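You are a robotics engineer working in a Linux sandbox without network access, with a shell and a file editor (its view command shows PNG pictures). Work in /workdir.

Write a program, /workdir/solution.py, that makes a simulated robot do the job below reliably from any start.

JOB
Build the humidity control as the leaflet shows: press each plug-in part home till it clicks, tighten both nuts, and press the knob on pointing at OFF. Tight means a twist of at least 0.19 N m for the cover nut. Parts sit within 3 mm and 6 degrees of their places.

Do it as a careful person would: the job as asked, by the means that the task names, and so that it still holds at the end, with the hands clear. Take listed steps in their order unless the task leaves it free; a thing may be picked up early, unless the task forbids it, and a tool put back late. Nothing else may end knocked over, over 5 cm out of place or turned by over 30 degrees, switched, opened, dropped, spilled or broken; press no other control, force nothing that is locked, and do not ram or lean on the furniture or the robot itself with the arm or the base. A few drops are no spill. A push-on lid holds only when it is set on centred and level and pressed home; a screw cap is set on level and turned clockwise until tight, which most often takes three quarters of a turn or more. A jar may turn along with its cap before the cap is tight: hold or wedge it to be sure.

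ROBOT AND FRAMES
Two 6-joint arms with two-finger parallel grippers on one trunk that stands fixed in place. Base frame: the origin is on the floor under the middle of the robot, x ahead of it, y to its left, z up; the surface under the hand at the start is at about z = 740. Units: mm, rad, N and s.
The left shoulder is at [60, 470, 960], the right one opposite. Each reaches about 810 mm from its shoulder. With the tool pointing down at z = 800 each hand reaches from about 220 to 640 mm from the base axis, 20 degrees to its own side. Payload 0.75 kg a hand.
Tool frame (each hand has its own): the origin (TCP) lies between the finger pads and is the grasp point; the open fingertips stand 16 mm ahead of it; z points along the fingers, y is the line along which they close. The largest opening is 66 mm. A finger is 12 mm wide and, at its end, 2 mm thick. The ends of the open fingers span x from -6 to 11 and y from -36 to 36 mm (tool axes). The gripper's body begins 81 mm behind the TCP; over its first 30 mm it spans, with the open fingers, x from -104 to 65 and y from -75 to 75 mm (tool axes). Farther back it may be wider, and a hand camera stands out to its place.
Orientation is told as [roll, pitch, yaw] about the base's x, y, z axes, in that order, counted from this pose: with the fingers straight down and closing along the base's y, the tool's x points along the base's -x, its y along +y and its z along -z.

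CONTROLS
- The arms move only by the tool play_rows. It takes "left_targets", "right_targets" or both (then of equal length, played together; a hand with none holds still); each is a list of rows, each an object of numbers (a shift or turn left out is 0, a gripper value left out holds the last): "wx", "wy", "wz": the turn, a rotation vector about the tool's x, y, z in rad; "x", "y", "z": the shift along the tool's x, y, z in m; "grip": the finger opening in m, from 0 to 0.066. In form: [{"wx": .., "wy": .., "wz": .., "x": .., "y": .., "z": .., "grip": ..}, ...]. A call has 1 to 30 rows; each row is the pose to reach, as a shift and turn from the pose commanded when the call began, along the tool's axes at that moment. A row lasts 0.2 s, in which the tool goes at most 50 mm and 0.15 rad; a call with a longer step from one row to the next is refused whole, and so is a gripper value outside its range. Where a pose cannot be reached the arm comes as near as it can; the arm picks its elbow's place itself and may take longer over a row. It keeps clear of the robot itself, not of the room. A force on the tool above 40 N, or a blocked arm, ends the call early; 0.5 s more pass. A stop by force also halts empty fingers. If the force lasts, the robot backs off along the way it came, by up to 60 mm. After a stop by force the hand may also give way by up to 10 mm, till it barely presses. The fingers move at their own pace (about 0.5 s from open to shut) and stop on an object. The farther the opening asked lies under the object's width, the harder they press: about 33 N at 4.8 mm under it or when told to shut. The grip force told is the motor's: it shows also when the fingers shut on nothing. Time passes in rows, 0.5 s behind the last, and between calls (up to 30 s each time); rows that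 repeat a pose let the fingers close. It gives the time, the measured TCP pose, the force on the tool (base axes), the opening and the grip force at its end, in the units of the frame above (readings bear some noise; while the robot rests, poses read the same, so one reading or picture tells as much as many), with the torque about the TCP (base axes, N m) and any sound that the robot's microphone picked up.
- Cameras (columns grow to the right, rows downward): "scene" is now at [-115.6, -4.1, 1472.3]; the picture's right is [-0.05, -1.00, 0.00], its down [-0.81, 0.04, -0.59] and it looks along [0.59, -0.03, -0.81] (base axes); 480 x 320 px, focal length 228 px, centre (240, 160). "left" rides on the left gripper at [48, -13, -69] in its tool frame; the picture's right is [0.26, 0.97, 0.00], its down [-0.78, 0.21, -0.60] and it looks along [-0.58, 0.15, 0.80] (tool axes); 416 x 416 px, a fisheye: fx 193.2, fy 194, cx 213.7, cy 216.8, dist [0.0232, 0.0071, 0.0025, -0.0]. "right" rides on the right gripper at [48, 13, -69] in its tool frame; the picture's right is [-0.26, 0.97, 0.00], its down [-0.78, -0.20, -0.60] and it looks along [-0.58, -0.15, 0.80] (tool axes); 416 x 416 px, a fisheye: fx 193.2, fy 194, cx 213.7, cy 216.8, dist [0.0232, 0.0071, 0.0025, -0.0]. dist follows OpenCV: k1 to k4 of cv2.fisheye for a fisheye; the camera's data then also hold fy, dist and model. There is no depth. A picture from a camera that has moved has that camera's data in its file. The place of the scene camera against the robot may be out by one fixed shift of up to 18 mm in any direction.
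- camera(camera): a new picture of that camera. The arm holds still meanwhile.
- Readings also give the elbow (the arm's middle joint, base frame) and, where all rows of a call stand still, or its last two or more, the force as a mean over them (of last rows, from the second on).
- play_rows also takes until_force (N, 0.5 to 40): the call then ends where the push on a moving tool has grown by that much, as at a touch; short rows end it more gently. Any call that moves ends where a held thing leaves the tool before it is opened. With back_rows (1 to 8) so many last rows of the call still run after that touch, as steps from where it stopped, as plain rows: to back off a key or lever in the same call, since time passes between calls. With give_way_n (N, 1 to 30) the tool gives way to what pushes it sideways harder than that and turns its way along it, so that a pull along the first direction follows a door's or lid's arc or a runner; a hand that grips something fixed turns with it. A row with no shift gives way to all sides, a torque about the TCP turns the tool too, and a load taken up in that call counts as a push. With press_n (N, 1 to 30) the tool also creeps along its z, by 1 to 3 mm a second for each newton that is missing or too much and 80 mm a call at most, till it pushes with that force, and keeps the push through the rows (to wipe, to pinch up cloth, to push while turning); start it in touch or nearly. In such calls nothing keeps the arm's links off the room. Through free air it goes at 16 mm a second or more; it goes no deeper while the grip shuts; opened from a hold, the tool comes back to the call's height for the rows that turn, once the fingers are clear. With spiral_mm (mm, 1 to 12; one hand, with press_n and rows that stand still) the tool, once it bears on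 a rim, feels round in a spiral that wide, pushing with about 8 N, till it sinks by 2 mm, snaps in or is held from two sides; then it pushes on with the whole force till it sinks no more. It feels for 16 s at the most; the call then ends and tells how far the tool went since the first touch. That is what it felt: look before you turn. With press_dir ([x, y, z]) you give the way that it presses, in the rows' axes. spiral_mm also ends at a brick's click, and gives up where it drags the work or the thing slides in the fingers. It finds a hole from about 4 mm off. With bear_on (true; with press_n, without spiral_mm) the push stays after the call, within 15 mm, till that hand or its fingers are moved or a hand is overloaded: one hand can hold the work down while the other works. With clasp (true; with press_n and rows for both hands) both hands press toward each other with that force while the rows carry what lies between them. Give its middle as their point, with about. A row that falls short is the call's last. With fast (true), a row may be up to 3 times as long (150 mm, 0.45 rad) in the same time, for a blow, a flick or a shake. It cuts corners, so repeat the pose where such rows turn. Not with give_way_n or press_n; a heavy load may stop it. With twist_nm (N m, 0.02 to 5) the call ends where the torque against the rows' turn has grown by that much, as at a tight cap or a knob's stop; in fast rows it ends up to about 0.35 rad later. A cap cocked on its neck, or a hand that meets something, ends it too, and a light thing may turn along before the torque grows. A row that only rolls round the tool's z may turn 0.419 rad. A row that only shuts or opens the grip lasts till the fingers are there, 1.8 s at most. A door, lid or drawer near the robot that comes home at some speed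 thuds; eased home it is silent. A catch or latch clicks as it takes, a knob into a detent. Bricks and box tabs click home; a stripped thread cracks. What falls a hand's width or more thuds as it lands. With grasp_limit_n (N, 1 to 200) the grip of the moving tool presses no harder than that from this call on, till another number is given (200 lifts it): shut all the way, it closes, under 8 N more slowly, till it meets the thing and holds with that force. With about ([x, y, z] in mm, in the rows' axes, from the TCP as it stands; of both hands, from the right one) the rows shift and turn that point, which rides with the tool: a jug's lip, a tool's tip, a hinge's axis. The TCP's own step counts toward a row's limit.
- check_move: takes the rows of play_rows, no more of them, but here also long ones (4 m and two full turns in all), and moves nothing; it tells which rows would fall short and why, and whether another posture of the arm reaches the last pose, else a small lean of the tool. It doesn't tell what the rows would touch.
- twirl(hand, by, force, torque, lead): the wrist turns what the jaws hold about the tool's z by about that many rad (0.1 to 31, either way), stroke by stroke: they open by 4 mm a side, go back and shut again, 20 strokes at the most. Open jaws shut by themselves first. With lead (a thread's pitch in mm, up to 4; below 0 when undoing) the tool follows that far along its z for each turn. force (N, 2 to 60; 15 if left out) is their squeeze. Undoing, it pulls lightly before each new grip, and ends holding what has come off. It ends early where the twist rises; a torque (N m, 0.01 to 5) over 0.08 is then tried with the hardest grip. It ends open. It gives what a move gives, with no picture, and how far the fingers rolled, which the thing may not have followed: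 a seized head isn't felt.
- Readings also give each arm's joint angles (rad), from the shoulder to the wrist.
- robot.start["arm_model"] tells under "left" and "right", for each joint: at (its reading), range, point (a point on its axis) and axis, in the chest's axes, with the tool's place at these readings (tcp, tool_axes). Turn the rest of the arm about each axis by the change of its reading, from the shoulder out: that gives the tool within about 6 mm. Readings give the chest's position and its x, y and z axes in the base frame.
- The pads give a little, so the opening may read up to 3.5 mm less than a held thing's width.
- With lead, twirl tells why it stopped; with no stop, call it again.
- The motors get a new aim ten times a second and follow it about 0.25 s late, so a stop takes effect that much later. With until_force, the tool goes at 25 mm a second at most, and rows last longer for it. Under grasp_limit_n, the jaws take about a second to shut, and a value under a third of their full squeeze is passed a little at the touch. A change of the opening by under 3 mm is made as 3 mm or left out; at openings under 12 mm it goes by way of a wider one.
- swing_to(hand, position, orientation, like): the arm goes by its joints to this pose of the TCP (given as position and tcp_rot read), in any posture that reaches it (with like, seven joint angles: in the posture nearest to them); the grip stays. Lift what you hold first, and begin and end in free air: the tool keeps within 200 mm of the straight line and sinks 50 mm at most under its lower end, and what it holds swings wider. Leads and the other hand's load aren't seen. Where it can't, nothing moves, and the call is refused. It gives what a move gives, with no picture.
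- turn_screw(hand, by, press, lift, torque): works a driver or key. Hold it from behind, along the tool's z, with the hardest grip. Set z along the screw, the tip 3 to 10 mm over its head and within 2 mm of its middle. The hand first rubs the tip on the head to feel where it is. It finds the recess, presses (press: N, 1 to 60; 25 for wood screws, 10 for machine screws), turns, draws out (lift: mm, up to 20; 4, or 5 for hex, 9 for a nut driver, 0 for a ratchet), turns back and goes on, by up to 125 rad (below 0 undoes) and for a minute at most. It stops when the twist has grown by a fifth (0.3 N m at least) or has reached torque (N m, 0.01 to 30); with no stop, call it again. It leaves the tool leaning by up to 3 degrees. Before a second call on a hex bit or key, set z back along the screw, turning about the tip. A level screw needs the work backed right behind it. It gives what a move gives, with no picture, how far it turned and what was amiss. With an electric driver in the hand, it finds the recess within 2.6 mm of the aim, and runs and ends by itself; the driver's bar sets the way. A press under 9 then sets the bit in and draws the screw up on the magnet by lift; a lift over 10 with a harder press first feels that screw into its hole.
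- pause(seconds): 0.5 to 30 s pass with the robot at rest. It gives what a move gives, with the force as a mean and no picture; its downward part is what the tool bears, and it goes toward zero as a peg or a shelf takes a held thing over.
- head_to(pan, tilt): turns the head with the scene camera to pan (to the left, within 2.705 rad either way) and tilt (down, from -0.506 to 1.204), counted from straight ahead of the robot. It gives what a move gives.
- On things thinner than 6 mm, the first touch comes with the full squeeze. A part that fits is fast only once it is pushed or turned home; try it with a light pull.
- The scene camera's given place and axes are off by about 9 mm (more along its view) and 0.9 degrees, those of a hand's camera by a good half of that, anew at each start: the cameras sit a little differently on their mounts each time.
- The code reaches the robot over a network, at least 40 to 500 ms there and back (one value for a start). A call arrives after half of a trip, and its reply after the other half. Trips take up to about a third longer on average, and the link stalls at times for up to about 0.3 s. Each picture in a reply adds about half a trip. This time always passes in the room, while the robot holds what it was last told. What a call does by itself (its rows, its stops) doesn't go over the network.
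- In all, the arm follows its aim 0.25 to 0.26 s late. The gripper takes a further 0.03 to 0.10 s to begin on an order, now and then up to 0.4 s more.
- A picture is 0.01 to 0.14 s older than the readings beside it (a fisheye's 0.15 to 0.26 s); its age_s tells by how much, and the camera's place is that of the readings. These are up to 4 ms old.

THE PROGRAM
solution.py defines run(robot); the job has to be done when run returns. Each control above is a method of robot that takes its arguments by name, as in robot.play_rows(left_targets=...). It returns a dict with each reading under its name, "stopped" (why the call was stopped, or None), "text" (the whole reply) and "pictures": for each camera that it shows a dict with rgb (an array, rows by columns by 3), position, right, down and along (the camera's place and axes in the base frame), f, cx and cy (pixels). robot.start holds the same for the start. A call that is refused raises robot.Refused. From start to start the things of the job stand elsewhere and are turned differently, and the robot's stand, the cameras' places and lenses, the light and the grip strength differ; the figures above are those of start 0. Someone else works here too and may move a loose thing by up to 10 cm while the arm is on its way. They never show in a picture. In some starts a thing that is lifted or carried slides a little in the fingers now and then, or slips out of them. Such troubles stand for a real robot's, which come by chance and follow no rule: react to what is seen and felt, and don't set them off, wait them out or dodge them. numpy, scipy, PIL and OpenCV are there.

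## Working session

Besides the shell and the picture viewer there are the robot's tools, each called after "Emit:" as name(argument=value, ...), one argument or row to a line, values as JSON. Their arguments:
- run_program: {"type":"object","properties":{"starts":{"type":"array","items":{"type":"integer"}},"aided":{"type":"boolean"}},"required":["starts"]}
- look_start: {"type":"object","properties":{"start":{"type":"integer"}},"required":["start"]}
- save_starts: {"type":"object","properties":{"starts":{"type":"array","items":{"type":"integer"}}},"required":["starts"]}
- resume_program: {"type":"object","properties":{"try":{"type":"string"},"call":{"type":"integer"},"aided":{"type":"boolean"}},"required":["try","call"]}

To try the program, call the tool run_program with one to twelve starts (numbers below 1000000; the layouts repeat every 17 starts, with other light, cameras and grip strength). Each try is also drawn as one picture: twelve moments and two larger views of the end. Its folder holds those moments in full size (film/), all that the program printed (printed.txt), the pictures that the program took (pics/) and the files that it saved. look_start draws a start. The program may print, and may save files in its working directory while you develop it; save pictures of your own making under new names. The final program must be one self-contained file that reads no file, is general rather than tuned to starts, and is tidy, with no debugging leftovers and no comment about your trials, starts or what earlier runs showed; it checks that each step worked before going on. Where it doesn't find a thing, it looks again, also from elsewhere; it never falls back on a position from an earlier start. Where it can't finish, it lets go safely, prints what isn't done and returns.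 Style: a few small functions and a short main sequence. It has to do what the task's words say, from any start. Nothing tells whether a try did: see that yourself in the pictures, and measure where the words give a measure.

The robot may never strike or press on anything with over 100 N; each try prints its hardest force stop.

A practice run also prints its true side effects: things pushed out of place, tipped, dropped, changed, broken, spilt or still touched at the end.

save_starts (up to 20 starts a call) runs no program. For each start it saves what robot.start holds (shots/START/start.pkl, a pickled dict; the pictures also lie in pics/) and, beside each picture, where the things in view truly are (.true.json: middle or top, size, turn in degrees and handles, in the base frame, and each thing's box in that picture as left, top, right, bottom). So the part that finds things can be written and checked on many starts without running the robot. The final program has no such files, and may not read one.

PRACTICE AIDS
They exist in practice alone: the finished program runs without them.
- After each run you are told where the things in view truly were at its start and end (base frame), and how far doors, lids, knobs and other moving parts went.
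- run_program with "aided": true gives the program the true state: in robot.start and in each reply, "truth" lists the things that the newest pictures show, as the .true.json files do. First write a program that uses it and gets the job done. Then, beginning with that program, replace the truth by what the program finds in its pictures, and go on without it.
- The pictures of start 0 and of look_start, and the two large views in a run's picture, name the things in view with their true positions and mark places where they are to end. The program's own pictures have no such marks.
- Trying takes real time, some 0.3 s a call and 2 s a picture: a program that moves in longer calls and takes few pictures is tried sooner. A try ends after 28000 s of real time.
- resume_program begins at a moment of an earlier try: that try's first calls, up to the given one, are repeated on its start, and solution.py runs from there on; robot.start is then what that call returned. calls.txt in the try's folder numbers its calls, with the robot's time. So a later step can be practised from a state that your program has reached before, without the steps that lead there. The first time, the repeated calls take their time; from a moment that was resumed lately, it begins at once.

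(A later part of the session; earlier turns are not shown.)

```bash
cd /workdir; cat src/a_geometry.py src/b_models.py
```

```text
import itertools

import cv2
import numpy as np
from scipy.spatial import ConvexHull
from scipy.spatial.transform import Rotation

X, Y, Z = np.eye(3)


# ---------------------------------------------------------------- poses (4 x 4 matrices, mm)

def unit(v):
    return v / np.maximum(np.linalg.norm(v, axis=-1, keepdims=True), 1e-12)


def turn(vector):
    return Rotation.from_rotvec(np.array(vector, float)).as_matrix()


def turn_vector(matrix):
    return Rotation.from_matrix(matrix).as_rotvec()


def pose(place=(0, 0, 0), axes=np.eye(3)):
    result = np.zeros(np.broadcast_shapes(np.shape(place)[:-1], np.shape(axes)[:-2]) + (4, 4))
    result[..., :3, :3], result[..., :3, 3], result[..., 3, 3] = axes, place, 1
    return result


def inverse(p):
    back = np.swapaxes(p[..., :3, :3], -1, -2)
    return pose(-(back @ p[..., :3, 3:])[..., 0], back)


def apply(p, points):
    points = np.asarray(points, float)
    return points @ np.swapaxes(p[..., :3, :3], -1, -2) + (p[..., None, :3, 3] if points.ndim > 1 else p[..., :3, 3])


def shifted(p, shift):
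    return pose(shift) @ p


def twisted(p, twist, pivot=None):
    """The pose turned by twist[3:] about the pivot (its own origin if none) and shifted by twist[:3]."""
    pivot = p[:3, 3] if pivot is None else pivot
    axes = turn(twist[3:])
    return pose(pivot - axes @ pivot + twist[:3], axes) @ p


def difference(goal, p):
    """The twist that takes p to the goal."""
    axes = goal[..., :3, :3] @ np.swapaxes(p[..., :3, :3], -1, -2)
    return np.concatenate([goal[..., :3, 3] - p[..., :3, 3], turn_vector(axes)], -1)


def distance(a, b):
    """How far two poses are apart, in mm and in degrees."""
    twist = difference(a, b)
    return np.linalg.norm(twist[..., :3], axis=-1), np.degrees(np.linalg.norm(twist[..., 3:], axis=-1))


def heading(vector):
    return np.arctan2(vector[1], vector[0])


def spread(mm, degrees):
    """Information matrix of a pose that is known this well; each figure is one value or one per axis."""
    return np.diag(np.r_[np.broadcast_to(mm, 3), np.radians(np.broadcast_to(degrees, 3))] ** -2.0)


# ---------------------------------------------------------------- shapes made of convex solids

def box(x, y, z, colour):
    return np.array(list(itertools.product(x, y, z)), float), colour


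def block(x, y, depth, width, z, colour):
    return box((x - depth / 2, x + depth / 2), (y - width / 2, y + width / 2), z, colour)


def disc(x, y, radius, z, colour, sides=16):
    angles = np.arange(sides) * 2 * np.pi / sides
    return np.array([(x + radius * np.cos(a), y + radius * np.sin(a), h) for h in z for a in angles]), colour


def frame(x, y, depth, width, wall, z, colour):
    """Four walls round a rectangular opening."""
    return ([block(x + s * (depth + wall) / 2, y, wall, width + 2 * wall, z, colour) for s in (-1, 1)]
            + [block(x, y + s * (width + wall) / 2, depth, wall, z, colour) for s in (-1, 1)])


def skin(solids, step):
    """Points about a step apart all over the solids' faces, and their corners."""
    points = []
    for corners, _ in solids:
        for a, b, c in corners[ConvexHull(corners).simplices]:
            count = int(2 * np.linalg.norm([b - a, c - b, a - c], axis=1).max() / step) + 1
            u, v = np.array(np.tril_indices(count + 1))[..., None] / count
            points.append(a + u * (b - a) + v * (c - b))
    points = np.vstack(points)
    _, first = np.unique(np.round(points / step), axis=0, return_index=True)
    return np.vstack([points[first]] + [corners for corners, _ in solids])


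class Shape:
    """Coloured convex solids, with points along their edges."""

    def __init__(self, solids, step=1.0):
        self.solids = solids
        self.colours = np.array([colour for _, colour in solids], float)
        self.corners = np.vstack([points for points, _ in solids])
        self.middles = np.array([(points.min(0) + points.max(0)) / 2 for points, _ in solids])
        self.radii = np.array([np.linalg.norm(p - m, axis=1).max() for (p, _), m in zip(solids, self.middles)])
        faces, edges, first = [], [], 0
        for points, _ in solids:
            planes, sides = self._hull(points)
            faces.append(planes)
            edges += [(first + a, first + b, n, m) for a, b, n, m in sides]
            first += len(points)
        self.is_box = np.array([len(planes) <= 6 for planes in faces])
        self.planes = np.tile(np.float32([0, 0, 0, -1]), (len(faces), max(map(len, faces)), 1))
        for i, planes in enumerate(faces):
            self.planes[i, :len(planes)] = planes
        self._sample(*map(np.array, zip(*edges)), step)

    @staticmethod
    def _hull(points):
        hull = ConvexHull(points)
        alike = np.abs(hull.equations[:, None] - hull.equations).max(2) < 1e-4
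        face = alike.argmax(1)
        sides = [(*np.delete(hull.simplices[i], k), hull.equations[i, :3], hull.equations[j, :3])
                 for i in range(len(face)) for k, j in enumerate(hull.neighbors[i]) if i < j and face[i] != face[j]]
        return hull.equations[np.unique(face)], sides

    def _sample(self, start, end, normal_a, normal_b, step):
        length = np.linalg.norm(self.corners[end] - self.corners[start], axis=1)
        count = np.round(length / step + 0.1).astype(int)
        edge = np.repeat(np.arange(len(count)), count)
        self.fraction = (np.arange(len(edge)) - np.repeat(np.cumsum(count) - count, count) + 0.5) / count[edge]
        self.start, self.end = start[edge], end[edge]
        along = self.corners[self.end] - self.corners[self.start]
        self.points = self.corners[self.start] + along * self.fraction[:, None]
        self.tangents = along / count[edge, None]
        self.normal_a, self.normal_b = normal_a[edge], normal_b[edge]
        self.rounded = np.sum(self.normal_a * self.normal_b, 1) > 0.85
        self.rank = np.arange(len(edge)) * 0.618034 % 1

    def cast(self, origin, rays):
        """Distance, colour and normal of what each ray meets first (distance inf if nothing)."""
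        to_middle = self.middles - origin
        along = np.float32(rays) @ np.float32(to_middle.T)
        outside = np.sum(to_middle ** 2, 1) - self.radii ** 2
        ray, solid = np.nonzero(along > np.where(outside > 0, np.sqrt(np.abs(outside)), -np.inf))
        depth, normals = np.full(len(ray), np.inf), np.zeros((len(ray), 3))
        height = np.float32(self.planes[..., :3] @ origin + self.planes[..., 3])
        for group, count in ((self.is_box[solid], 6), (~self.is_box[solid], self.planes.shape[1])):
            facing = self.planes[solid[group], :count, :3]
            slope = np.einsum("nkj,nj->nk", facing, np.float32(rays[ray[group]]))
            reach = -height[solid[group], :count] / np.where(slope == 0, 1e-9, slope)
            entries = np.where(slope < 0, reach, -np.inf)
            entry, leave = entries.max(1), np.where(slope >= 0, reach, np.inf).min(1)
            depth[group] = np.where((entry <= leave) & (entry > 0), entry, np.inf)
            normals[group] = facing[np.arange(len(entry)), entries.argmax(1)]
        nearest = np.full(len(rays), np.inf)
        np.minimum.at(nearest, ray, depth)
        won = np.isfinite(depth) & (depth == nearest[ray])
        colour, normal = np.zeros((len(rays), 3)), np.zeros((len(rays), 3))
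        colour[ray[won]], normal[ray[won]] = self.colours[solid[won]], normals[won]
        return nearest, colour, normal


def cast(things, origin, rays):
    """Distance, colour, normal and index of the first of the (shape, pose) pairs that each ray meets."""
    depth, owner = np.full(len(rays), np.inf), np.full(len(rays), -1)
    colour, normal = np.zeros((len(rays), 3)), np.zeros((len(rays), 3))
    for i, (shape, at) in enumerate(things):
        d, c, n = shape.cast(apply(inverse(at), origin), rays @ at[:3, :3])
        nearer = d < depth
        depth[nearer], colour[nearer], normal[nearer], owner[nearer] = d[nearer], c[nearer], n[nearer] @ at[:3, :3].T, i
    return depth, colour, normal, owner


# ---------------------------------------------------------------- the kit and the gripper, as measured
# The working frame has its origin on top of the kit board's middle, x away from the robot and y to the left.
# Every part has its origin at the middle of its underside, and these same axes once it is fitted.

WOOD, POCKET, TABLE_GREY, BOARD_GREEN = (190, 160, 113), (164, 124, 85), (140, 149, 148), (44, 92, 58)
WHITE, BLACK, SLOT, NAVY, SLATE = (220, 214, 200), (45, 46, 43), (65, 65, 62), (60, 69, 78), (68, 77, 84)
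STEEL, BRASS, YELLOW = (140, 136, 132), (175, 138, 58), (228, 190, 52)
RED, PURPLE, GREEN, ORANGE = (205, 62, 54), (135, 84, 162), (80, 170, 98), (245, 142, 62)
BLUE, GREY = (62, 113, 184), (168, 171, 174)
BACKDROP = np.array([170.0, 160.0, 135.0])
LENS_CIRCLE = 222

TABLE_TOP, BOARD_SIZE, LEAFLET_FROM = -12, (320, 760), 215
CASE_PLACE, STAND_PLACE, PCB_LEVEL, COVER_LEVEL = (45, 0, 0), (70, 255, 8), 8, 6
STUDS, STUD_TOP, SOCKET_RIM, COVER_TOP, KNOB_LEVEL = (86, -86), 71, 8, 52, 62
FOOT, FINGERTIP, PAD_MIDDLE, BITE = 6, 15, 3.7, 1.5

FUSE, SENSOR, RELAY, PLUG = (9, 22, 24), (14, 26, 32), (28, 22, 35), (13, 28, 26)
PLUG_INS = [("red fuse", FUSE, RED, (-2, 30)), ("purple fuse", FUSE, PURPLE, (-2, 60)),
            ("sensor", SENSOR, WHITE, (-4, -48)),
            ("first relay", RELAY, YELLOW, (36, -5)), ("second relay", RELAY, YELLOW, (36, -52)),
            ("green plug", PLUG, GREEN, (-43, 60)), ("orange plug", PLUG, ORANGE, (-43, 20)),
            ("blue plug", PLUG, BLUE, (-43, -20)), ("grey plug", PLUG, GREY, (-43, -60))]
POCKETS = [(325, RELAY), (265, RELAY), (195, FUSE), (145, FUSE), (80, SENSOR),
           (-80, PLUG), (-140, PLUG), (-200, PLUG), (-260, PLUG)]


def kit_shape():
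    solids = [block(0, 0, *BOARD_SIZE, (TABLE_TOP, 0), WOOD), block(-148.8, 0, 12.5, 120, (0, 0.1), WHITE)]
    for y, (depth, width, _) in POCKETS:
        solids += frame(-95, y, depth - 2.3, width - 2.3, 5.2, (0, 6), POCKET)
    for side in (-1, 1):
        solids.append(block(CASE_PLACE[0], side * 106.3, 39.5, 11.8, (0, 5.5), NAVY))
        solids += [block(CASE_PLACE[0] + end * 71.4, side * 74.5, 11.8, 27.5, (0, 5.5), NAVY) for end in (-1, 1)]
    return Shape(solids)


def case_shape():
    solids = [block(0, 0, 129, 199, (0, 4), WHITE)] + frame(0, 0, 123.5, 193, 3.5, (0, 17.3), WHITE)
    for y in STUDS:
        solids += [disc(0, y, 4.2, (4, 54), BRASS), disc(0, y, 3.1, (54, STUD_TOP), BRASS)]
    return Shape(solids + [disc(x, y, 5, (4, PCB_LEVEL), WHITE) for x in (-48, 48) for y in (-80, 0, 80)])


def pcb_shape():
    solids = [block(0, 0, 120, 190, (0, 2), BOARD_GREEN), block(37, 52, 29, 35, (2, 28), NAVY),
              disc(0, 0, 11, (2, 19.5), STEEL), disc(0, 0, 3, (19.5, 72), STEEL)]
    for _, size, colour, (x, y) in PLUG_INS:
        solids += frame(x, y, size[0] - 3.5, size[1] - 3.5, 2.4, (2, SOCKET_RIM), BLACK if size == RELAY else colour)
    solids += [disc(0, y, 4.8, (2, 2.05), SLOT) for y in STUDS]
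    return Shape(solids + [disc(x, y, 4, (2, 12), BLACK) for x, y in ((-24, 84), (32, -83.5), (45, -83.5))])


def plug_in_shape(size, colour):
    depth, width, height = size
    foot_colour = {FUSE: STEEL, RELAY: BLACK}.get(size, colour)
    foot = np.vstack([block(0, 0, depth - 4 - 2 * cut, width - 4 - 2 * cut, (1 - cut, FOOT), colour)[0] for cut in (0, 1)])
    solids = [block(0, 0, depth - 0.35, width - 0.35, (FOOT + 0.2, height - 0.15), colour), (foot, foot_colour)]
    if size == PLUG:
        solids += [block(0, y, depth - 0.3, 4.5, (10.3, 14.8), SLOT) for y in (-8, 0, 8)]
    if size == SENSOR:
        solids += [block(0, y, depth - 0.3, 1.6, (18, height - 0.1), SLOT) for y in (-8, -4, 0, 4, 8)]
    return Shape(solids, 0.5)


def cover_shape():
    top = (COVER_TOP, COVER_TOP + 0.05)
    return Shape([block(0, 0, 138, 208, (0, COVER_TOP), WHITE), disc(0, 0, 24.3, (COVER_TOP, 63.2), WHITE, 24),
                  disc(0, 0, 4.1, (63, 63.25), BLACK, 12), block(-55, 0, 22, 200, top, NAVY)]
                 + [disc(0, y, 3.6, top, BLACK, 12) for y in STUDS])


def nut_shape():
    return Shape([disc(0, 0, 12.35, (3, 12.7), BRASS, 24), disc(0, 0, 7.3, (0, 3), BRASS),
                  disc(0, 0, 3.2, (-0.05, 12.75), BLACK, 12)], 0.5)


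def knob_shape():
    return Shape([disc(0, 0, 15.6, (0, 19.8), SLATE, 24), box((-1.4, 1.4), (3, 15.2), (19.8, 19.9), WHITE)], 0.5)


def finger_solids(opening):
    """The wedges, and the knuckles behind them, in the tool's frame."""
    tip = [(x, y, FINGERTIP) for x in (-1.3, 8.7) for y in (0, 1.3)]
    wedge = np.array(tip + [(18.2, 5, -35), (18.4, 23.2, -35), (-26, 7, -55), (-26, 23, -55)])
    roll = disc(15.4, -48.5, 9.7, (5.3, 29.7), BLACK)[0][:, [0, 2, 1]]
    foot = box((-22, 16.2), (5.9, 29), (-85, -52), BLACK)[0]
    return [[((points + Y * opening / 2) * (1, side, 1), BLACK) for points in group for side in (-1, 1)]
            for group in ([wedge], [roll, foot])]


def palm_solids(camera):
    """The rail, the motor, the wrist and the two camera housings, in the tool's frame."""
    return [box((-32, 22), (-76, 76), (-108, -81), BLACK), disc(0, 0, 48, (-225, -108), BLACK),
            box((-106, -30), (-24, 24), (-145, -92), BLACK), box((20, 67), camera[1] + np.array([-18, 18]), (-104, -62), BLACK)]


TABLE = Shape([block(100, 0, 1000, 1600, (-40, TABLE_TOP), TABLE_GREY)], 500)
KIT = kit_shape()
WALLS = Shape([box((LEAFLET_FROM - 3, 500), (-250, 250), (-12, 400), WHITE), box((-500, -345), (-700, 700), (-12, 400), BLACK)], 500)
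```

```bash
cd /workdir; cat src/c_vision.py src/d_kinematics.py
```

```text
# ---------------------------------------------------------------- pictures, and fitting shapes to their edges

class View:
    """A picture with its lens, the camera's pose, and what hides parts of it (in the camera's frame)."""

    def __init__(self, picture):
        self.rgb = np.float32(picture["rgb"])
        self.smooth = cv2.GaussianBlur(self.rgb, (0, 0), 0.6)
        self.focal = np.array([picture["f"], picture.get("fy", picture["f"])])
        self.centre = np.array([picture["cx"], picture["cy"]])
        self.dist = picture["dist"] if picture.get("model") == "fisheye" else None
        axes = np.array([picture["right"], picture["down"], picture["along"]]).T
        self.camera = pose(picture["position"], Rotation.from_matrix(axes).as_matrix())
        self.riders = []

    def _bulge(self, angle):
        return 1 + angle ** 2 * np.polyval(self.dist[::-1], angle ** 2)

    def project(self, points):
        local = apply(inverse(self.camera), points)
        if self.dist is None:
            scale = 1 / np.maximum(local[..., 2], 1e-3)
        else:
            radius = np.maximum(np.hypot(local[..., 0], local[..., 1]), 1e-9)
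            angle = np.arctan2(radius, local[..., 2])
            scale = angle * self._bulge(angle) / radius
        return self.centre + self.focal * local[..., :2] * scale[..., None]

    def rays(self, pixels):
        flat = (pixels - self.centre) / self.focal
        if self.dist is None:
            return unit(np.c_[flat, np.ones(len(flat))]) @ self.camera[:3, :3].T
        angle = radius = np.maximum(np.linalg.norm(flat, axis=1), 1e-9)
        for _ in range(5):
            angle = radius / self._bulge(angle)
        return np.c_[flat * (np.sin(angle) / radius)[:, None], np.cos(angle)] @ self.camera[:3, :3].T

    def shows(self, pixels, border=4):
        inside = np.all((pixels > border) & (pixels < np.array(self.rgb.shape[1::-1]) - 1 - border), -1)
        if self.dist is not None:
            inside &= np.linalg.norm(pixels - self.centre, axis=-1) < LENS_CIRCLE - border
        return inside

    def colours(self, pixels):
        return cv2.remap(self.smooth, np.float32(pixels), None, cv2.INTER_LINEAR, borderMode=cv2.BORDER_REPLICATE)

    def cast(self, things, pixels):
        things = things + [(shape, self.camera @ at) for shape, at in self.riders]
        return cast(things, self.camera[:3, 3], self.rays(pixels))


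def lit(colour, normal):
    return colour * (0.5 + 0.5 * np.maximum(normal[:, 2:], -0.4))


def visible_edges(view, shape, at, others, spacing):
    """The edge points that should show: index, pixel, direction across, and the colour step to look for."""
    sight = shape.points - apply(inverse(at), view.camera[:3, 3])
    front_a, front_b = np.sum(sight * shape.normal_a, 1) < 0, np.sum(sight * shape.normal_b, 1) < 0
    index = np.flatnonzero(np.where(shape.rounded, front_a ^ front_b, front_a | front_b))
    pixels = view.project(apply(at, shape.points[index]))
    along = view.project(apply(at, shape.points[index] + shape.tangents[index])) - pixels
    keep = view.shows(pixels) & (shape.rank[index] * spacing < np.linalg.norm(along, axis=1))
    index, pixels, across = index[keep], pixels[keep], unit(along[keep]) @ [[0, 1], [-1, 0]]
    probes = np.vstack([pixels + across * offset for offset in (-0.7, 0.7, 0)])
    depth, colour, normal, owner = (np.split(a, 3) for a in view.cast([(shape, at)] + others, probes))
    seen = depth[2] > np.linalg.norm(sight[index], axis=1) - 0.8
    seen &= np.all(np.isfinite(depth[:2]) | (not others), 0)
    before, after = (np.where(owner[k][:, None] < 0, BACKDROP, lit(colour[k], normal[k])) for k in (0, 1))
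    same = np.all(colour[0] == colour[1], 1)
    seen &= ~same | (np.sum(normal[0] * normal[1], 1) < 0.8)
    either_way = same & (np.abs(normal[0][:, 2] - normal[1][:, 2]) < 0.4)
    mean = unit(before + after)
    step = after - before
    step = np.where(same[:, None], mean * np.where(np.sum(step * mean, 1, keepdims=True) < 0, -1, 1),
                    unit(step - 0.75 * mean * np.sum(step * mean, 1, keepdims=True)))
    return index[seen], pixels[seen], across[seen], step[seen], either_way[seen]


def edge_offsets(view, pixels, across, step, either_way, reach):
    """The three clearest colour steps across each edge point: how far off (px) and how clear (0 to 1)."""
    offsets = np.arange(-reach - 1, reach + 1.1, 0.5)
    line = pixels[:, None] + across[:, None] * offsets[:, None]
    beside = (across @ [[0, 1], [-1, 0]])[:, None]
    profile = np.einsum("nsc,nc->ns", sum(view.colours(line + k * beside) for k in (-1, 0, 1)) / 3, step)
    slope = profile[:, 2:] - profile[:, :-2]
    slope = np.where(either_way[:, None], np.abs(slope), slope)
    left, middle, right = slope[:, :-2], slope[:, 1:-1], slope[:, 2:]
    peaks = np.where((middle > left) & (middle >= right) & view.shows(line[:, 2:-2], 2), np.maximum(middle, 0), 0)
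    places = offsets[2:-2] + 0.25 * (right - left) / np.maximum(2 * middle - left - right, 1e-6)
    best = np.argsort(-peaks, 1)[:, :3 + int(reach) // 8]
    peaks = np.take_along_axis(peaks, best, 1)
    clear = peaks ** 2 / (peaks ** 2 + 3.0 ** 2 + 0.25 * peaks[:, :1] ** 2) * 1.25
    return np.where(peaks > 0, np.take_along_axis(places, best, 1), 0), clear


def edge_evidence(views, group, others, pivot, reach, spacing):
    """For the edge points of all views: their motion (px) per twist of the group, offsets and clearness."""
    found = []
    for view, (shape, at) in itertools.product(views, group):
        rest = others + [member for member in group if member[1] is not at]
        index, pixels, across, step, either_way = visible_edges(view, shape, at, rest, spacing)
        if len(index):
            points = apply(at, shape.points[index])
            slide = np.stack([np.sum((view.project(points + 0.01 * axis) - pixels) * across, 1) / 0.01
                              for axis in (X, Y, Z)], 1)
            found.append((np.c_[slide, np.cross(points - pivot, slide)],
                          *edge_offsets(view, pixels, across, step, either_way, reach)))
    return [np.vstack(column) for column in zip(*found)]


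def agreement(offsets, clear, moved, width):
    return clear * np.exp(-0.5 * ((offsets - moved[..., None]) / width) ** 2)


def best_guess(motion, offsets, clear, prior, drift, width):
    """The twist, of many drawn from the prior, under which most edge points fall on colour steps."""
    draws = np.random.default_rng(0).standard_normal((600, 6)) @ np.linalg.cholesky(np.linalg.inv(prior)).T
    draws[0] = drift
    some = slice(None, None, 1 + len(motion) // 400)
    votes = agreement(offsets[some], clear[some], (draws - drift) @ motion[some].T, width).max(2).sum(1)
    return draws[votes.argmax()] - drift


class Fit:
    """The small motion that best lays the edges of a group of (shape, pose) pairs on the views, and how well."""

    def __init__(self, views, group, others, prior, reach, pivot, spacing=2.5):
        self.motion, self.score, self.count, self.information = np.eye(4), 0.0, 0, np.zeros((6, 6))
        drift = np.zeros(6)
        for r in [r for r in (reach, reach / 2, reach / 4, reach / 8) if r > 3.5] + [3, 2]:
            moved = [(shape, self.motion @ at) for shape, at in group]
            evidence = edge_evidence(views, moved, others, pivot + drift[:3], round(r), spacing)
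            if not evidence:
                break
            twist = best_guess(*evidence, prior, drift, r / 5) if r == reach and r > 7 else np.zeros(6)
            twist = self._settle(*evidence, prior, drift, twist, np.geomspace(r / 2.5, max(r / 8, 0.6), 10))
            self.motion = twisted(self.motion, twist, pivot + drift[:3])
            drift = drift + twist
        self.pose = self.motion @ group[0][1]

    def _settle(self, motion, offsets, clear, prior, drift, twist, widths):
        for width in widths:
            moved = motion @ twist
            match = agreement(offsets, clear, moved, width)
            share = match / (match.sum(1, keepdims=True) + 0.3)
            trust = 1 / (max(width, 0.6) ** 2 * (1 + len(motion) / 150))
            self.information = trust * (motion.T * share.sum(1)) @ motion
            pull = trust * motion.T @ np.sum(share * (offsets - moved[:, None]), 1)
            twist = twist + np.linalg.solve(self.information + prior, pull - prior @ (drift + twist))
        self.score, self.count = agreement(offsets, clear, motion @ twist, 0.8).max(1).mean(), len(motion)
        return twist


def locate(view, group, others, prior, reach, tries=1):
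    """Set the view's camera to where the group's edges say it is."""
    expected, fits = view.camera, []
    draws = np.random.default_rng(1).multivariate_normal(np.zeros(6), np.linalg.inv(prior), tries)
    for draw in draws * (np.arange(tries) > 0)[:, None]:
        view.camera = twisted(expected, draw)
        fit = Fit([view], group, others, prior, reach, view.camera[:3, 3])
        fits.append((fit, inverse(fit.motion) @ view.camera))
        if fit.score > 0.6:
            break
    fit, camera = max(fits, key=lambda pair: pair[0].score)
    view.camera = camera if fit.score > 0.45 else expected
    return fit


# ---------------------------------------------------------------- an arm's joints, and how it differs from its readings

UPPER_ARM, FOREARM, HAND, ELBOW_SET = 305.8, 300.0, 199.7, 0.1963
LOWEST = np.array([-3.054, -1.815, 0.36, -3.054, 0.2, -3.054])
HIGHEST = np.array([3.054, 1.2217, 3.107, 3.054, 2.199, 3.054])


def about(axis, angles):
    angles = np.asarray(angles)
    return turn(np.outer(angles, axis)).reshape(*angles.shape, 3, 3)


def forward(sign, joints):
    """Tool poses in the robot's frame for rows of joint angles; sign is 1 for the right arm, -1 for the left."""
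    waist, shoulder, elbow, forearm, wrist, roll = np.moveaxis(joints, -1, 0)
    swung = about(Z, sign * waist)
    upper, lower = swung @ about(Y, shoulder + ELBOW_SET), swung @ about(Y, shoulder + elbow)
    axes = lower @ about(Z, sign * forearm) @ about(Y, wrist) @ about(Z, sign * roll)
    reach = UPPER_ARM * upper[..., 2] + FOREARM * lower[..., 2] + HAND * axes[..., 2]
    return pose(reach + (60, -470 * sign, 960), axes)


def backward(sign, tools):
    """Joint angles for tool poses in the robot's frame; out of reach, the elbow's angle is out of its range."""
    axes = tools[..., :3, :3]
    x, y, z = np.moveaxis(tools[..., :3, 3] - HAND * axes[..., 2] - (60, -470 * sign, 960), -1, 0)
    span = np.sqrt(x * x + y * y + z * z)
    waist = np.arctan2(y, x)
    lift = np.arccos(np.clip((UPPER_ARM ** 2 + span ** 2 - FOREARM ** 2) / (2 * UPPER_ARM * span), -1, 1))
    bend = np.arccos(np.clip((span ** 2 - UPPER_ARM ** 2 - FOREARM ** 2) / (2 * UPPER_ARM * FOREARM), -1, 1))
    upper = np.arctan2(np.hypot(x, y), z) - lift
    cos, sin = np.cos(waist)[..., None], np.sin(waist)[..., None]
    out, side = cos * axes[..., 0, :] + sin * axes[..., 1, :], cos * axes[..., 1, :] - sin * axes[..., 0, :]
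    cos, sin = np.cos(upper + bend)[..., None], np.sin(upper + bend)[..., None]
    below, along = cos * out - sin * axes[..., 2, :], sin * out + cos * axes[..., 2, :]
    return np.stack([sign * waist, upper - ELBOW_SET, bend + ELBOW_SET, sign * np.arctan2(side[..., 2], below[..., 2]),
                     np.arccos(np.clip(along[..., 2], -1, 1)), sign * np.arctan2(along[..., 1], -along[..., 0])], -1)


def jacobian(sign, joints):
    return difference(forward(sign, joints + 1e-5 * np.eye(6)), forward(sign, joints)).T / 1e-5


def slack(joints):
    """How far the joint nearest to an end of its range is from that end."""
    return np.minimum(joints - LOWEST, HIGHEST - joints).min(-1)


class Calibration:
    """An arm's true place against the kit board, its joint offsets and its camera's seat, learnt from pictures."""

    def __init__(self, sign, base, mount):
        self.sign, self.given_base, self.given_mount = sign, base, mount
        self.prior = np.r_[25, 25, 8, 0.01, 0.01, 0.03, 0.01, 0.01, 0.015, 0.06, 0.04, 0.06,
                           5, 5, 5, 0.007, 0.007, 0.007] ** -2.0
        self.values, self.covariance = np.zeros(18), np.diag(1 / self.prior)
        self.sightings = []
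        self.base, self.offsets, self.mount = self._unpack(self.values)

    def _unpack(self, values):
        return twisted(self.given_base, values[:6], np.zeros(3)), values[6:12], twisted(self.given_mount, values[12:])

    def tool(self, joints):
        return self.base @ forward(self.sign, joints + self.offsets)

    def joints(self, tools):
        return backward(self.sign, inverse(self.base) @ tools) - self.offsets

    def _cameras(self, values, joints):
        """Camera poses: against the kit board for a row of joint angles, against the fingers for a row of NaN."""
        base, offsets, mount = self._unpack(values)
        tools = base @ forward(self.sign, np.nan_to_num(joints) + offsets)
        return np.where(np.isnan(joints[:, :1, None]), mount, tools @ mount)

    def _linear(self, joints):
        cameras = self._cameras(self.values, joints)
        nudged = [difference(self._cameras(self.values + 1e-5 * step, joints), cameras) for step in np.eye(18)]
        return cameras, np.stack(nudged, -1) / 1e-5

    def expect(self, joints):
        """The camera's pose at these joint angles, and the information matrix of that."""
        cameras, slopes = self._linear(joints[None])
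        return cameras[0], np.linalg.inv(slopes[0] @ self.covariance @ slopes[0].T + np.linalg.inv(spread(0.5, 0.12)))

    def learn(self, joints, camera, information):
        trust = np.linalg.inv(np.linalg.inv(information + spread(100, 30)) + np.linalg.inv(spread(0.4, 0.1)))
        self.sightings.append((joints, camera, trust))
        joints, seen, trust = map(np.array, zip(*self.sightings))
        for first in (True, False, False):
            cameras, slopes = self._linear(joints)
            misses = difference(seen, cameras)
            weights = 1 / (1 + np.einsum("ni,nij,nj->n", misses, trust, misses) / 20)
            weights[-1] = 1 if first else weights[-1]
            pulls = weights[:, None, None] * slopes.transpose(0, 2, 1) @ trust
            self.covariance = np.linalg.inv((pulls @ slopes).sum(0) + np.diag(self.prior))
            self.values = self.values + self.covariance @ (np.einsum("nki,ni->k", pulls, misses) - self.prior * self.values)
        self.base, self.offsets, self.mount = self._unpack(self.values)
```

```bash
cd /workdir; cat src/e_arm.py src/f_parts.py
```

```text
# ---------------------------------------------------------------- moving an arm

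class Setback(Exception):
    """A step did not go as planned."""


class Arm:
    """One arm. Its joints are soft and stick, so each is aimed past its goal."""

    def __init__(self, robot, name, kit):
        self.robot, self.name, self.sign = robot, name, 1 if name == "right" else -1
        self.read(robot.start)
        self.seat = inverse(forward(self.sign, self.joints)) @ View(robot.start["pictures"][name]).camera
        self.model = Calibration(self.sign, inverse(kit), self.seat)
        self.hand, self.drift = Hand(self.seat[:3, 3]), np.eye(4)
        self.aim = self.joints
        self.load, self.hold = None, None

    @property
    def tool(self):
        return self.drift @ self.model.tool(self.joints)

    def joints_for(self, tools):
        return self.model.joints(inverse(self.drift) @ tools)

    def read(self, reply):
        self.reply, self.opening = reply, reply[self.name + "_opening"]
        self.joints = np.delete(reply[self.name + "_joint angles"], 2)
        axes = Rotation.from_euler("xyz", reply[self.name + "_tcp_rot"]).as_matrix() * (-1, 1, -1)
        self.refine(pose(reply[self.name + "_position"], axes), 0.0005)

    def refine(self, tool, joint_error):
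        """Sharpen the coarse joint readings with the reading of the tool's pose."""
        slopes = jacobian(self.sign, self.joints)
        pulls = slopes.T @ spread(0.1, 0.07)
        miss = difference(tool, forward(self.sign, self.joints))
        self.joints = self.joints + np.linalg.solve(pulls @ slopes + np.eye(6) / joint_error ** 2, pulls @ miss)

    def play(self, aims, grips=None, **options):
        """Play rows of aimed joint angles, each with a finger opening if grips are given."""
        for first in range(0, len(aims), 30):
            batch = np.array(aims[first:first + 30])
            steps = inverse(forward(self.sign, self.aim)) @ forward(self.sign, batch)
            table = np.c_[steps[:, :3, 3] / 1000, turn_vector(steps[:, :3, :3])]
            if grips is not None:
                table = np.c_[table, np.clip(np.broadcast_to(grips, len(aims))[first:first + 30], 0, 66) / 1000]
            rows = [dict(zip(("x", "y", "z", "wx", "wy", "wz", "grip"), row)) for row in table.tolist()]
            self.read(self.robot.play_rows(**{self.name + "_targets": rows}, **options))
            self.aim = batch[-1]
            if self.reply["stopped"]:
                self.aim = self.joints
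                raise Setback(f"the {self.name} arm was stopped: {self.reply['stopped']}")

    def between(self, start, end, pace):
        """Joint angles up to the end, so that the tool goes at most pace mm, or 1/300 of that in rad, a row."""
        tools = forward(self.sign, np.linspace(start, end, 21))
        mm, degrees = distance(tools[1:], tools[:-1])
        count = int(np.ceil(20 * max(mm.max(), 300 * np.radians(degrees.max()), 1e-6) / pace))
        return list(np.linspace(start, end, count + 1)[1:])

    def leads(self, joints):
        """How far the aim has to lie ahead of each joint, at the least, to move it backward and forward."""
        load = np.hypot(*(forward(self.sign, joints)[:2, 3] - (60, -470 * self.sign))) / 700
        return np.array([[-3, -36 * load, -11, -3, -6, -3], [2, -10 * load, -4, 2, 0, 2]]) / 1000

    def sweep(self, route, pace=36, grip=None):
        """Go briskly through a list of joint angles."""
        aims = [self.aim] + [np.minimum(joints + self.leads(joints).mean(0), HIGHEST - 0.002) for joints in route]
        self.play([row for a, b in zip(aims, aims[1:]) for row in self.between(a, b, pace)], grip)

    def resume(self):
        """Aim the arm at where it is, by its joints, so that its aim is known exactly again."""
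        self.aim = np.minimum(self.joints + self.leads(self.joints).mean(0), HIGHEST - 0.002)
        tool = forward(self.sign, self.aim)
        angles = Rotation.from_matrix(tool[:3, :3] * (-1, 1, -1)).as_euler("xyz")
        self.read(self.robot.swing_to(hand=self.name, position=tool[:3, 3].tolist(), orientation=angles.tolist(),
                                      like=np.insert(self.aim, 2, 0).tolist()))

    def way_to(self, tool):
        """The joint motion toward a pose nearby; small errors are left to the joints that stick least."""
        size = np.abs(difference(tool, self.tool) * (1, 1, 1, 200, 200, 200)).max()
        damping, way = np.diag(((0.002 + 0.003 * size) * np.array([1, 1, 0.7, 2, 2, 2])) ** -2), np.zeros(6)
        for _ in range(3):
            slopes = np.kron(np.eye(2), self.model.base[:3, :3]) @ jacobian(self.sign, self.joints + way + self.model.offsets)
            pulls = slopes.T @ spread((0.25, 0.25, 0.6), 0.4)
            miss = difference(tool, self.drift @ self.model.tool(self.joints + way))
            way = way + np.linalg.solve(pulls @ slopes + damping, pulls @ miss - damping @ way)
        return way

    def step(self, tool, pace=4, grip=None):
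        """Go slowly to a pose nearby."""
        way, lead = self.way_to(tool), self.aim - self.joints
        if slack(self.joints + way) < -0.1:
            raise Setback(f"the {self.name} arm cannot reach there")
        backward_lead, forward_lead = self.leads(self.joints)
        lead = np.select([way < -0.001, way > 0.001], [np.minimum(lead, backward_lead), np.maximum(lead, forward_lead)], lead)
        aims = np.minimum(self.between(self.joints + lead, self.joints + way + lead, pace), HIGHEST - 0.002)
        self.play(self.between(self.aim, aims[0], 30) + list(aims[1:]), grip)

    def settle(self, tool, within=0.6, tries=5):
        for _ in range(tries):
            mm, degrees = distance(tool, self.tool)
            if mm < within and degrees < within:
                break
            self.step(tool)

    def grip(self, opening, force=200):
        self.play([self.aim] * 2, opening, grasp_limit_n=force)


# ---------------------------------------------------------------- the parts, and the ways to hold them

def grasps(pinches, leans):
    """Tool poses, widths and costs for (closing axis, width, point, cost) pinches, leaning about that axis."""
    tools, widths, costs = [], [], []
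    for closing, width, point, cost in pinches:
        down = -X if abs(closing[2]) > 0.5 else -Z
        along = about(closing, np.radians(leans)) @ down
        axes = np.stack([np.cross(closing, along), np.broadcast_to(closing, along.shape), along], -1)
        tools += list(pose(point - axes @ (PAD_MIDDLE, 0, FINGERTIP - BITE), axes))
        widths, costs = widths + [width] * len(leans), costs + [cost] * len(leans)
    return np.array(tools), np.array(widths), np.array(costs)


def round_pinches(diameter, height, cost=0.0, count=24):
    return [(axes[:, 0], diameter, Z * height, cost) for axes in about(Z, np.arange(count) * 2 * np.pi / count)]


class Part:
    """A part: its shape and colour, how it can be held and can lie, where it belongs, and where it is."""

    def __init__(self, name, shape, colour, ways, rests, twins, seat):
        self.name, self.shape, self.colour = name, shape, colour
        self.grasps, self.widths, self.costs = ways
        self.middle = (shape.corners.min(0) + shape.corners.max(0)) / 2
        self.size = np.ptp(shape.corners, axis=0)
        self.small = self.size.max() < 50
        self.rests = turn(np.radians(rests))
        self.twins = pose(axes=about(Z, np.arange(twins) * 2 * np.pi / twins))
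        self.skin = skin(shape.solids[:2], 3 if self.small else 6)
        self.seat, self.pose, self.information, self.fitted = seat, None, None, False

    @property
    def centre(self):
        return apply(self.pose, self.middle)

    def resting(self, axes, x, y, level):
        """Poses with these axes, the middle over x and y and the lowest corner at that level."""
        place = -axes @ self.middle + (x, y, 0)
        place[..., 2] = level - (axes[..., 2, :] @ self.shape.corners.T).min(-1)
        return pose(place, axes)


def plug_in(name, size, colour, socket):
    depth, width, height = size
    pinches = [(side * axis, across, Z * level, cost + extra) for side in (-1, 1)
               for axis, across, cost in ((Y, width, 0), (X, depth, 0.3))
               for level, extra in ((height - 10, 0), (height - 5, 0.6))]
    pinches += [(side * Z, height, Z * height / 2, 1) for side in (-1, 1)]
    rests = [(0, 0, 0), (0, 90, 0), (90, 0, 0), (180, 0, 0)]
    return Part(name, plug_in_shape(size, colour), colour, grasps(pinches, np.arange(-180, 180, 10)), rests, 2,
                pose((*socket, 2)))


def all_parts():
    upright, leans = [(0, 0, 0)], np.arange(-80, 81, 5)
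    pcb = Part("circuit board", pcb_shape(), BOARD_GREEN,
               grasps(round_pinches(22, 11) + round_pinches(6, 55, 1), leans), upright, 1, pose(Z * PCB_LEVEL))
    cover = Part("cover", cover_shape(), WHITE, grasps(round_pinches(48.6, 59), leans), upright, 1, pose(Z * COVER_LEVEL))
    nuts = [Part(f"{side} nut", nut_shape(), BRASS, grasps(round_pinches(24.7, 8), np.arange(-180, 180, 10)),
                 upright + [(90, 0, 0), (180, 0, 0)], 24, pose((0, y, COVER_LEVEL + COVER_TOP)))
            for side, y in zip(("left", "right"), STUDS)]
    knob = Part("knob", knob_shape(), SLATE, grasps(round_pinches(31.2, 11), np.arange(-180, 180, 10)),
                upright + [(90, 0, 0), (180, 0, 0)], 1, pose(Z * (COVER_LEVEL + KNOB_LEVEL)))
    return pcb, [plug_in(*row) for row in PLUG_INS], cover, nuts, knob
```

```bash
cd /workdir; cat src/g_plan.py src/h_bench.py
```

```text
# ---------------------------------------------------------------- planning where a hand can go

MARGINS, CROWDING = (0, 1, 2, 3.5, 6, 10), np.array([np.inf, 6, 2.5, 1, 0.4, 0.1, 0])
TAKE_GAP, RELEASE_GAP, SAFE_LEVEL, REGRASP_COST = 9, 5, 105, 5


class Relief:
    """The heights of things seen from above, a cell a millimetre, grown by each of the margins."""
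    CORNER, CELLS = np.array([-400, -640]), np.array([800, 1280])

    def __init__(self, things):
        self.heights = np.full(self.CELLS, -500, np.float32)
        solids = [apply(at, corners) for shape, at in things for corners, _ in shape.solids]
        for corners in sorted(solids, key=lambda points: points[:, 2].max()):
            outline = cv2.convexHull(np.int32((corners[:, :2] - self.CORNER)[:, ::-1] * 8))
            cv2.fillConvexPoly(self.heights, outline, corners[:, 2].max(), shift=3)
        brushes = [np.uint8(np.hypot(*np.mgrid[-10:11, -10:11]) <= margin) for margin in MARGINS]
        self.layers = np.dstack([cv2.dilate(self.heights, b) + 0.4 * m for b, m in zip(brushes, MARGINS)])

    def cells(self, points):
        return tuple(np.moveaxis(np.clip(np.int32(points[..., :2] - self.CORNER + 0.5), 0, self.CELLS - 1), -1, 0))

    def crowding(self, points):
        """A cost for each cloud of points that grows as it nears something, and is infinite if it touches."""
        return CROWDING[(points[..., 2:] > self.layers[self.cells(points)]).all(-2).sum(-1)]

    def free_spots(self):
        """The roomiest place on the kit board in each of several bands across it."""
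        room = cv2.distanceTransform(np.uint8(self.heights < 0.5) & np.uint8(self.heights > -0.5), cv2.DIST_L2, 5)
        x, y = np.mgrid[-135:91:5, -350:351:5].reshape(2, -1)
        room = room[self.cells(np.c_[x, y])]
        best = [np.argmax(room * (np.abs(y - band) <= 50) * (1 + (x < -40))) for band in range(-300, 301, 100)]
        return [(x[i], y[i]) for i in best + [np.argmax(room * (y < 0))]]


class Hand:
    """Points all over a gripper."""

    def __init__(self, camera):
        wedges, knuckles = finger_solids(0)
        self.palm = palm_solids(camera)
        groups = [(skin(wedges[k:k + 1], 2.5), side) for k, side in enumerate((-1, 1))]
        groups += [(skin(knuckles[k::2], 6), side) for k, side in enumerate((-1, 1))] + [(skin(self.palm, 9), 0)]
        self.points = np.vstack([points for points, _ in groups])
        self.sides = np.concatenate([np.full(len(points), side) for points, side in groups])
        self.hull = self.cloud(66)[ConvexHull(self.cloud(66)).vertices]

    def cloud(self, openings):
        return self.points + (np.asarray(openings)[..., None] * self.sides / 2)[..., None] * Y

    def lowest(self, tools):
        return (tools[..., 2, :3] @ self.hull.T).min(-1) + tools[..., 2, 3]


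def tilt(tools):
    return np.degrees(np.arccos(np.clip(-tools[..., 2, 2], -1, 1)))


def leaning(bearings, tilts):
    """Tool axes for every bearing and tilt (degrees) with the fingers closing level, the camera below and above."""
    axes = about(Z, np.radians(bearings))[:, None, None] @ about(Y, np.pi - np.radians(tilts))[:, None]
    return (axes @ about(Z, [0, np.pi])).reshape(-1, 3, 3)


def posture_cost(arm, tools, floor=TABLE_TOP):
    """A cost for each tool pose that grows near the ends of the joints' ranges, and is infinite beyond them."""
    cost = np.full(tools.shape[:-2], np.inf)
    likely = (tilt(tools) < 81) & (arm.hand.lowest(tools) > floor)
    tools = tools[likely]
    margin = np.minimum(slack(arm.model.joints(tools)), 3 * slack(arm.model.joints(shifted(tools, 50 * Z))))
    cost[likely] = np.where(margin > 0.012, 0.05 / np.maximum(margin, 0.012) + (tilt(tools) / 55) ** 4, np.inf)
    return cost


def resting_places(part, relief):
    """Poses in which the part could be put down for another grasp, and how unsteady each is."""
    yaws = about(Z, np.radians(np.arange(0, 360, 30 if part.small else 15)))
    poses, costs = [], []
    for rest in part.rests:
        extent = np.abs(rest) @ part.size
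        for x, y in relief.free_spots():
            places = part.resting(yaws @ rest, x, y, 0)
            room = relief.crowding(apply(shifted(places, 4.2 * Z), part.skin))
            poses += list(places[room < 0.5])
            costs += list(room[room < 0.5] + 2 * max(extent[2] / extent[:2].min() - 1, 0) ** 2)
    return np.reshape(poses, (-1, 4, 4)), np.array(costs)


def plan(arms, part, relief, goals):
    """The next move on the cheapest way to a goal: arm, grasp, opening, the pose to carry the part to, and
    whether that is a goal. If an arm holds the part, the way begins with that hold."""
    holder = next((arm for arm in arms if arm.load is part), None)
    ways = np.concatenate([part.grasps, [inverse(holder.hold)]]) if holder else part.grasps
    widths, way_costs = np.r_[part.widths, holder.opening if holder else []], np.r_[part.costs, [0] * bool(holder)]
    if not part.small and not holder:
        own = Relief([(part.shape, np.eye(4))])
        way_costs = way_costs + [own.crowding(apply(way, arms[0].hand.cloud(width + TAKE_GAP))) for way, width in zip(ways, widths)]
    skews = np.array([0, -10, 10, -20, 20, -30, 30] if len(part.twins) == 2 and not holder else [0])
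    starts = np.array([twisted(part.pose, np.r_[0, 0, 0, 0, 0, np.radians(skew)], part.centre) for skew in skews])
    places, place_costs = resting_places(part, relief)
    states = np.concatenate([starts, goals, places])
    first_goal, first_place = len(starts), len(starts) + len(goals)
    gaps = np.r_[TAKE_GAP + 0.4 * np.abs(skews), [RELEASE_GAP] * len(goals), [TAKE_GAP] * len(places)]
    tools = states[:, None] @ ways
    floors = np.where(np.arange(len(states)) < first_place, TABLE_TOP, 0.5)[:, None]
    costs = np.stack([posture_cost(arm, tools, floors) + way_costs for arm in arms], 1)
    costs[:first_goal] += (skews[:, None, None] / 10) ** 2 * 1.5 + (tools[:first_goal, None, :, 2, 1] / 0.5) ** 4
    checked = np.zeros(len(states), bool)
    if holder:
        costs[0], checked[0] = np.inf, True
        costs[0, arms.index(holder), -1] = 0
        costs[1:, 1 - arms.index(holder), -1] = np.inf
    while True:
        route = cheapest_route(costs.reshape(len(states), -1), first_goal, first_place, place_costs + REGRASP_COST)
        fresh = [state for state, _ in route if not checked[state]]
        if not fresh:
            break
        for arm, row in zip(arms, costs[fresh[0]]):
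            open_to = np.flatnonzero(np.isfinite(row))
            for some in np.array_split(open_to, 1 + len(open_to) // 40):
                row[some] += relief.crowding(apply(tools[fresh[0], some], arm.hand.cloud(widths[some] + gaps[fresh[0]])))
        checked[fresh[0]] = True
    (start, action), (end, _) = route[:2]
    arm, way = divmod(action, len(ways))
    return (arms[arm], inverse(part.pose) @ tools[start, way], widths[way] + gaps[start], states[end], end < first_place)


def cheapest_route(costs, first_goal, first_place, place_costs):
    """(state, grasp) pairs from a start to a goal, where costs[state, grasp] is paid at both ends of each move."""
    to_go = np.full((5, len(costs)), np.inf)
    to_go[:, first_goal:first_place] = 0
    holding = [(costs + to_go[0, :, None]).min(0)]
    for stops in range(1, len(to_go)):
        to_go[stops, first_place:] = (costs[first_place:] + holding[-1]).min(1) + place_costs
        holding.append((costs + to_go[stops, :, None]).min(0))
    state = (costs[:first_goal] + holding[-1]).min(1).argmin()
    if not np.isfinite(costs[state] + holding[-1]).any():
        raise Setback("no way was found to take it there")
    route = []
    for stops in reversed(range(len(to_go))):
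        route.append((state, (costs[state] + holding[stops]).argmin()))
        state = (costs[:, route[-1][1]] + to_go[stops]).argmin()
        if state < first_place:
            return route + [(state, None)]


# ---------------------------------------------------------------- what is known of the work, and looking at it

def find_kit(picture):
    """The kit board's rough pose in the robot's frame, from the head's picture."""
    view, step, level = View(picture), 5, 752
    x, y = np.mgrid[200:900:step, -750:750:step]
    rgb = view.colours(view.project(np.stack([x, y, np.full(x.shape, level)], -1)))
    warmth = (rgb[..., 0] - rgb[..., 2]) / (rgb.max(-1) + 10)
    wood = np.clip((warmth - 0.18) * 10, -1, 1) * (rgb.max(-1) > 70)
    u, v = np.mgrid[-230:231:step, -440:441:step]
    found = []
    for yaw in np.radians(np.arange(-12, 13, 2)):
        outside = np.maximum(np.abs(u * np.cos(yaw) + v * np.sin(yaw)) - BOARD_SIZE[0] / 2,
                             np.abs(v * np.cos(yaw) - u * np.sin(yaw)) - BOARD_SIZE[1] / 2)
        rim = np.float32(-np.clip(outside / step, -1, 1) * np.clip(6 - np.abs(outside) / step, 0, 1))
        scores = cv2.filter2D(wood, -1, rim, borderType=cv2.BORDER_CONSTANT)
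        found.append((scores.max(), x.flat[scores.argmax()], y.flat[scores.argmax()], yaw))
    _, x, y, yaw = max(found)
    return pose((x, y, level), turn(Z * yaw))


def in_frame(axes, information):
    both = np.kron(np.eye(2), axes)
    return both @ information @ both.T


def reach_for(view, point, information):
    """How many pixels off an edge near this point may be."""
    deviations = np.sqrt(np.diag(np.linalg.inv(information)))
    return float(np.clip(500 * deviations[:3].max() / np.linalg.norm(point - view.camera[:3, 3])
                         + 400 * deviations[3:].max() * (1 if point is view.camera[:3, 3] else 0.2), 4, 32))


class Bench:
    """The arms, the parts and what has been seen of them."""

    def __init__(self, robot):
        kit = find_kit(robot.start["pictures"]["scene"])
        self.robot, self.arms = robot, [Arm(robot, name, kit) for name in ("left", "right")]
        self.pcb, self.plug_ins, self.cover, self.nuts, self.knob = all_parts()
        self.case = Part("case", case_shape(), WHITE, (None, None, None), [(0, 0, 0)], 1, None)
        self.case.pose, self.case.fitted, self.pcb.pose = pose(CASE_PLACE), True, pose(STAND_PLACE)
        self.parts = [self.case, self.pcb, *self.plug_ins, self.cover, *self.nuts, self.knob]
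        for arm in self.arms:
            self.place_view(arm, robot.start["pictures"][arm.name], fingers=True)

    def things(self, *without):
        """(shape, pose) pairs of the kit board, the table and the parts that lie about or are fitted."""
        without += tuple(arm.load for arm in self.arms)
        return [(KIT, np.eye(4)), (TABLE, np.eye(4))] + [
            (part.shape, part.pose) for part in self.parts if part.pose is not None and part not in without]

    def relief(self, *without):
        return Relief(self.things(*without) + [(WALLS, np.eye(4))])

    def look(self, arm, fingers=False):
        return self.place_view(arm, self.robot.camera(camera=arm.name)["pictures"][arm.name], fingers)

    def place_view(self, arm, picture, fingers):
        """Work out from where a hand's picture was taken, and so where that hand truly is."""
        view = View(picture)
        arm.refine(view.camera @ inverse(arm.seat), 0.01)
        wedges, knuckles = finger_solids(arm.opening)
        if fingers:
            view.camera, view.riders = arm.model.mount, [(Shape(knuckles, 50), inverse(arm.model.mount))]
            fit = locate(view, [(Shape(wedges), np.eye(4))], [], spread(4, 0.4), 24, 6)
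            if fit.score > 0.45:
                arm.model.learn(np.full(6, np.nan), view.camera, fit.information)
        view.camera, prior = arm.model.expect(arm.joints)
        view.riders = [(Shape(wedges + knuckles, 50), inverse(arm.model.mount))]
        if arm.load:
            view.riders.append((arm.load.shape, inverse(arm.model.mount) @ arm.hold))
            prior = np.linalg.inv(np.linalg.inv(prior) + np.linalg.inv(spread(0.8, 0.2)) * (not arm.load.small))
        marks = [part for part in (self.case, self.pcb, self.cover)
                 if part.pose is not None and part is not arm.load and (part.fitted or part is self.pcb)]
        kit, *others = self.things(*marks)
        mm, rad = np.sqrt(np.diag(np.linalg.inv(prior))).reshape(2, 3).max(1)
        reach = float(np.clip(500 * (mm / max(view.camera[2, 3], 80) + rad), 5, 32))
        fit = locate(view, [kit] + [(part.shape, part.pose) for part in marks], others, prior, reach, 1 + int(reach) // 3)
        view.placed = fit.score > 0.45 and fit.count > 150
        if view.placed and not (arm.load and not arm.load.small):
            arm.model.learn(arm.joints, view.camera, fit.information)
        arm.drift = view.camera @ inverse(arm.model.tool(arm.joints) @ arm.model.mount)
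        return view

    def refit(self, part, views, prior, reach=6):
        """Sharpen a part's pose from views; returns how well its edges were seen there."""
        fit = Fit(views, [(part.shape, part.pose)], self.things(part), prior, reach, part.centre, 1.5 if part.small else 2.5)
        if fit.score > 0.45:
            part.pose, part.information = fit.pose, fit.information + prior
        return fit.score

    def check_hold(self, arm, mm=3, degrees=6):
        """Look how the hand holds its load; returns the view."""
        view, part = self.look(arm), arm.load
        view.riders.pop()
        part.pose = arm.tool @ arm.hold
        prior = in_frame(arm.tool[:3, :3], spread((mm, 1, mm), (degrees / 3, degrees, degrees / 3)))
        fit = Fit([view], [(part.shape, part.pose)], self.things(), prior, 4 * mm + 2, apply(arm.tool, 10 * Z), 2)
        view.hold_score = fit.score
        if fit.score > 0.4:
            part.pose, arm.hold = fit.pose, inverse(arm.tool) @ fit.pose
        return view

    # -------- going places

    def lowest(self, arm, tools):
        lowest = arm.hand.lowest(tools)
        if arm.load:
            lowest = np.minimum(lowest, apply(tools @ arm.hold, arm.load.shape.corners)[..., 2].min(-1))
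        return lowest

    def ascent(self, arm, tool, level):
        """Joint angles from a pose straight up till all of the hand is over that level, or as far as it reaches."""
        rise = max(level - self.lowest(arm, tool), 0)
        joints = arm.joints_for(shifted(tool, np.linspace(0, rise, 2 + int(rise / 25))[:, None] * Z))
        return list(joints[np.cumprod(np.r_[True, slack(joints[1:]) > -0.1]) > 0].clip(LOWEST - 0.1, HIGHEST))

    def travel(self, arm, tool, grip=None):
        """Go up, across and down to a pose; the fingers take the new opening on the way."""
        for other in self.arms:
            if other is not arm:
                self.park(other)
        for level in SAFE_LEVEL + np.array([0, 30, 60, 100]):
            up, down = self.ascent(arm, arm.tool, level), self.ascent(arm, tool, level)[::-1]
            across = arm.model.tool(np.linspace(up[-1], down[0], 20))
            if self.lowest(arm, across).min() > SAFE_LEVEL - 12:
                break
        if len(up) > 1 and distance(arm.model.tool(up[-1]), arm.tool)[0] > 3:
            arm.sweep(up[1:], 25)
        arm.drift = np.eye(4)
        arm.sweep(down[:max(len(down) - 1, 1)], 36, grip)
        arm.step(tool, 15)

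    def park(self, arm):
        home = backward(arm.sign, pose((250, -470 * arm.sign, 1010), leaning([0], [0])[0]))
        if np.abs(arm.joints - home).max() > 0.1:
            arm.sweep(self.ascent(arm, arm.tool, 170)[1:], 30)
            arm.sweep([home])

    def viewpoint(self, arm, target, along, apart):
        """A cost and a tool pose from which the camera sees the target from about this direction and distance."""
        axes = leaning(np.arange(0, 360, 15), (0, 10, 20, 30, 40, 50))
        tools = pose(target - axes @ (arm.seat[:3, 3] + Z * apart), axes)
        costs = posture_cost(arm, tools, SAFE_LEVEL - 15) + 20 * (1 - axes[:, :, 2] @ unit(np.array(along)))
        costs += 0.2 * np.abs(arm.model.joints(tools) - arm.joints).max(1)
        costs[apply(tools, arm.hand.hull)[..., 0].max(1) > LEAFLET_FROM - 15] = np.inf
        return costs.min(), tools[costs.argmin()]

    def survey(self):
        """Views of the whole kit board, from which the arms also learn how they differ from their readings."""
        views = []
        for arm in self.arms:
            side = -arm.sign
            for k, (x, y, forward_lean, inward_lean) in enumerate(SURVEY):
                _, tool = self.viewpoint(arm, np.array([x, side * y, 0]), (forward_lean, -side * inward_lean, -1), 240)
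                self.travel(arm, tool, (66, 40, 66, 20)[k % 4])
                views.append(self.look(arm, fingers=k < 4))
        return [view for view in views if view.placed]


SURVEY = [(-100, 60, 0.3, 0.3), (-110, 200, -0.3, 0), (-110, 350, 0, 0.4), (-100, 330, 0.6, -0.2), (80, 360, 0.3, 0.3),
          (80, 150, 0.3, 0.2), (-60, 160, 0.2, -0.4)]
```

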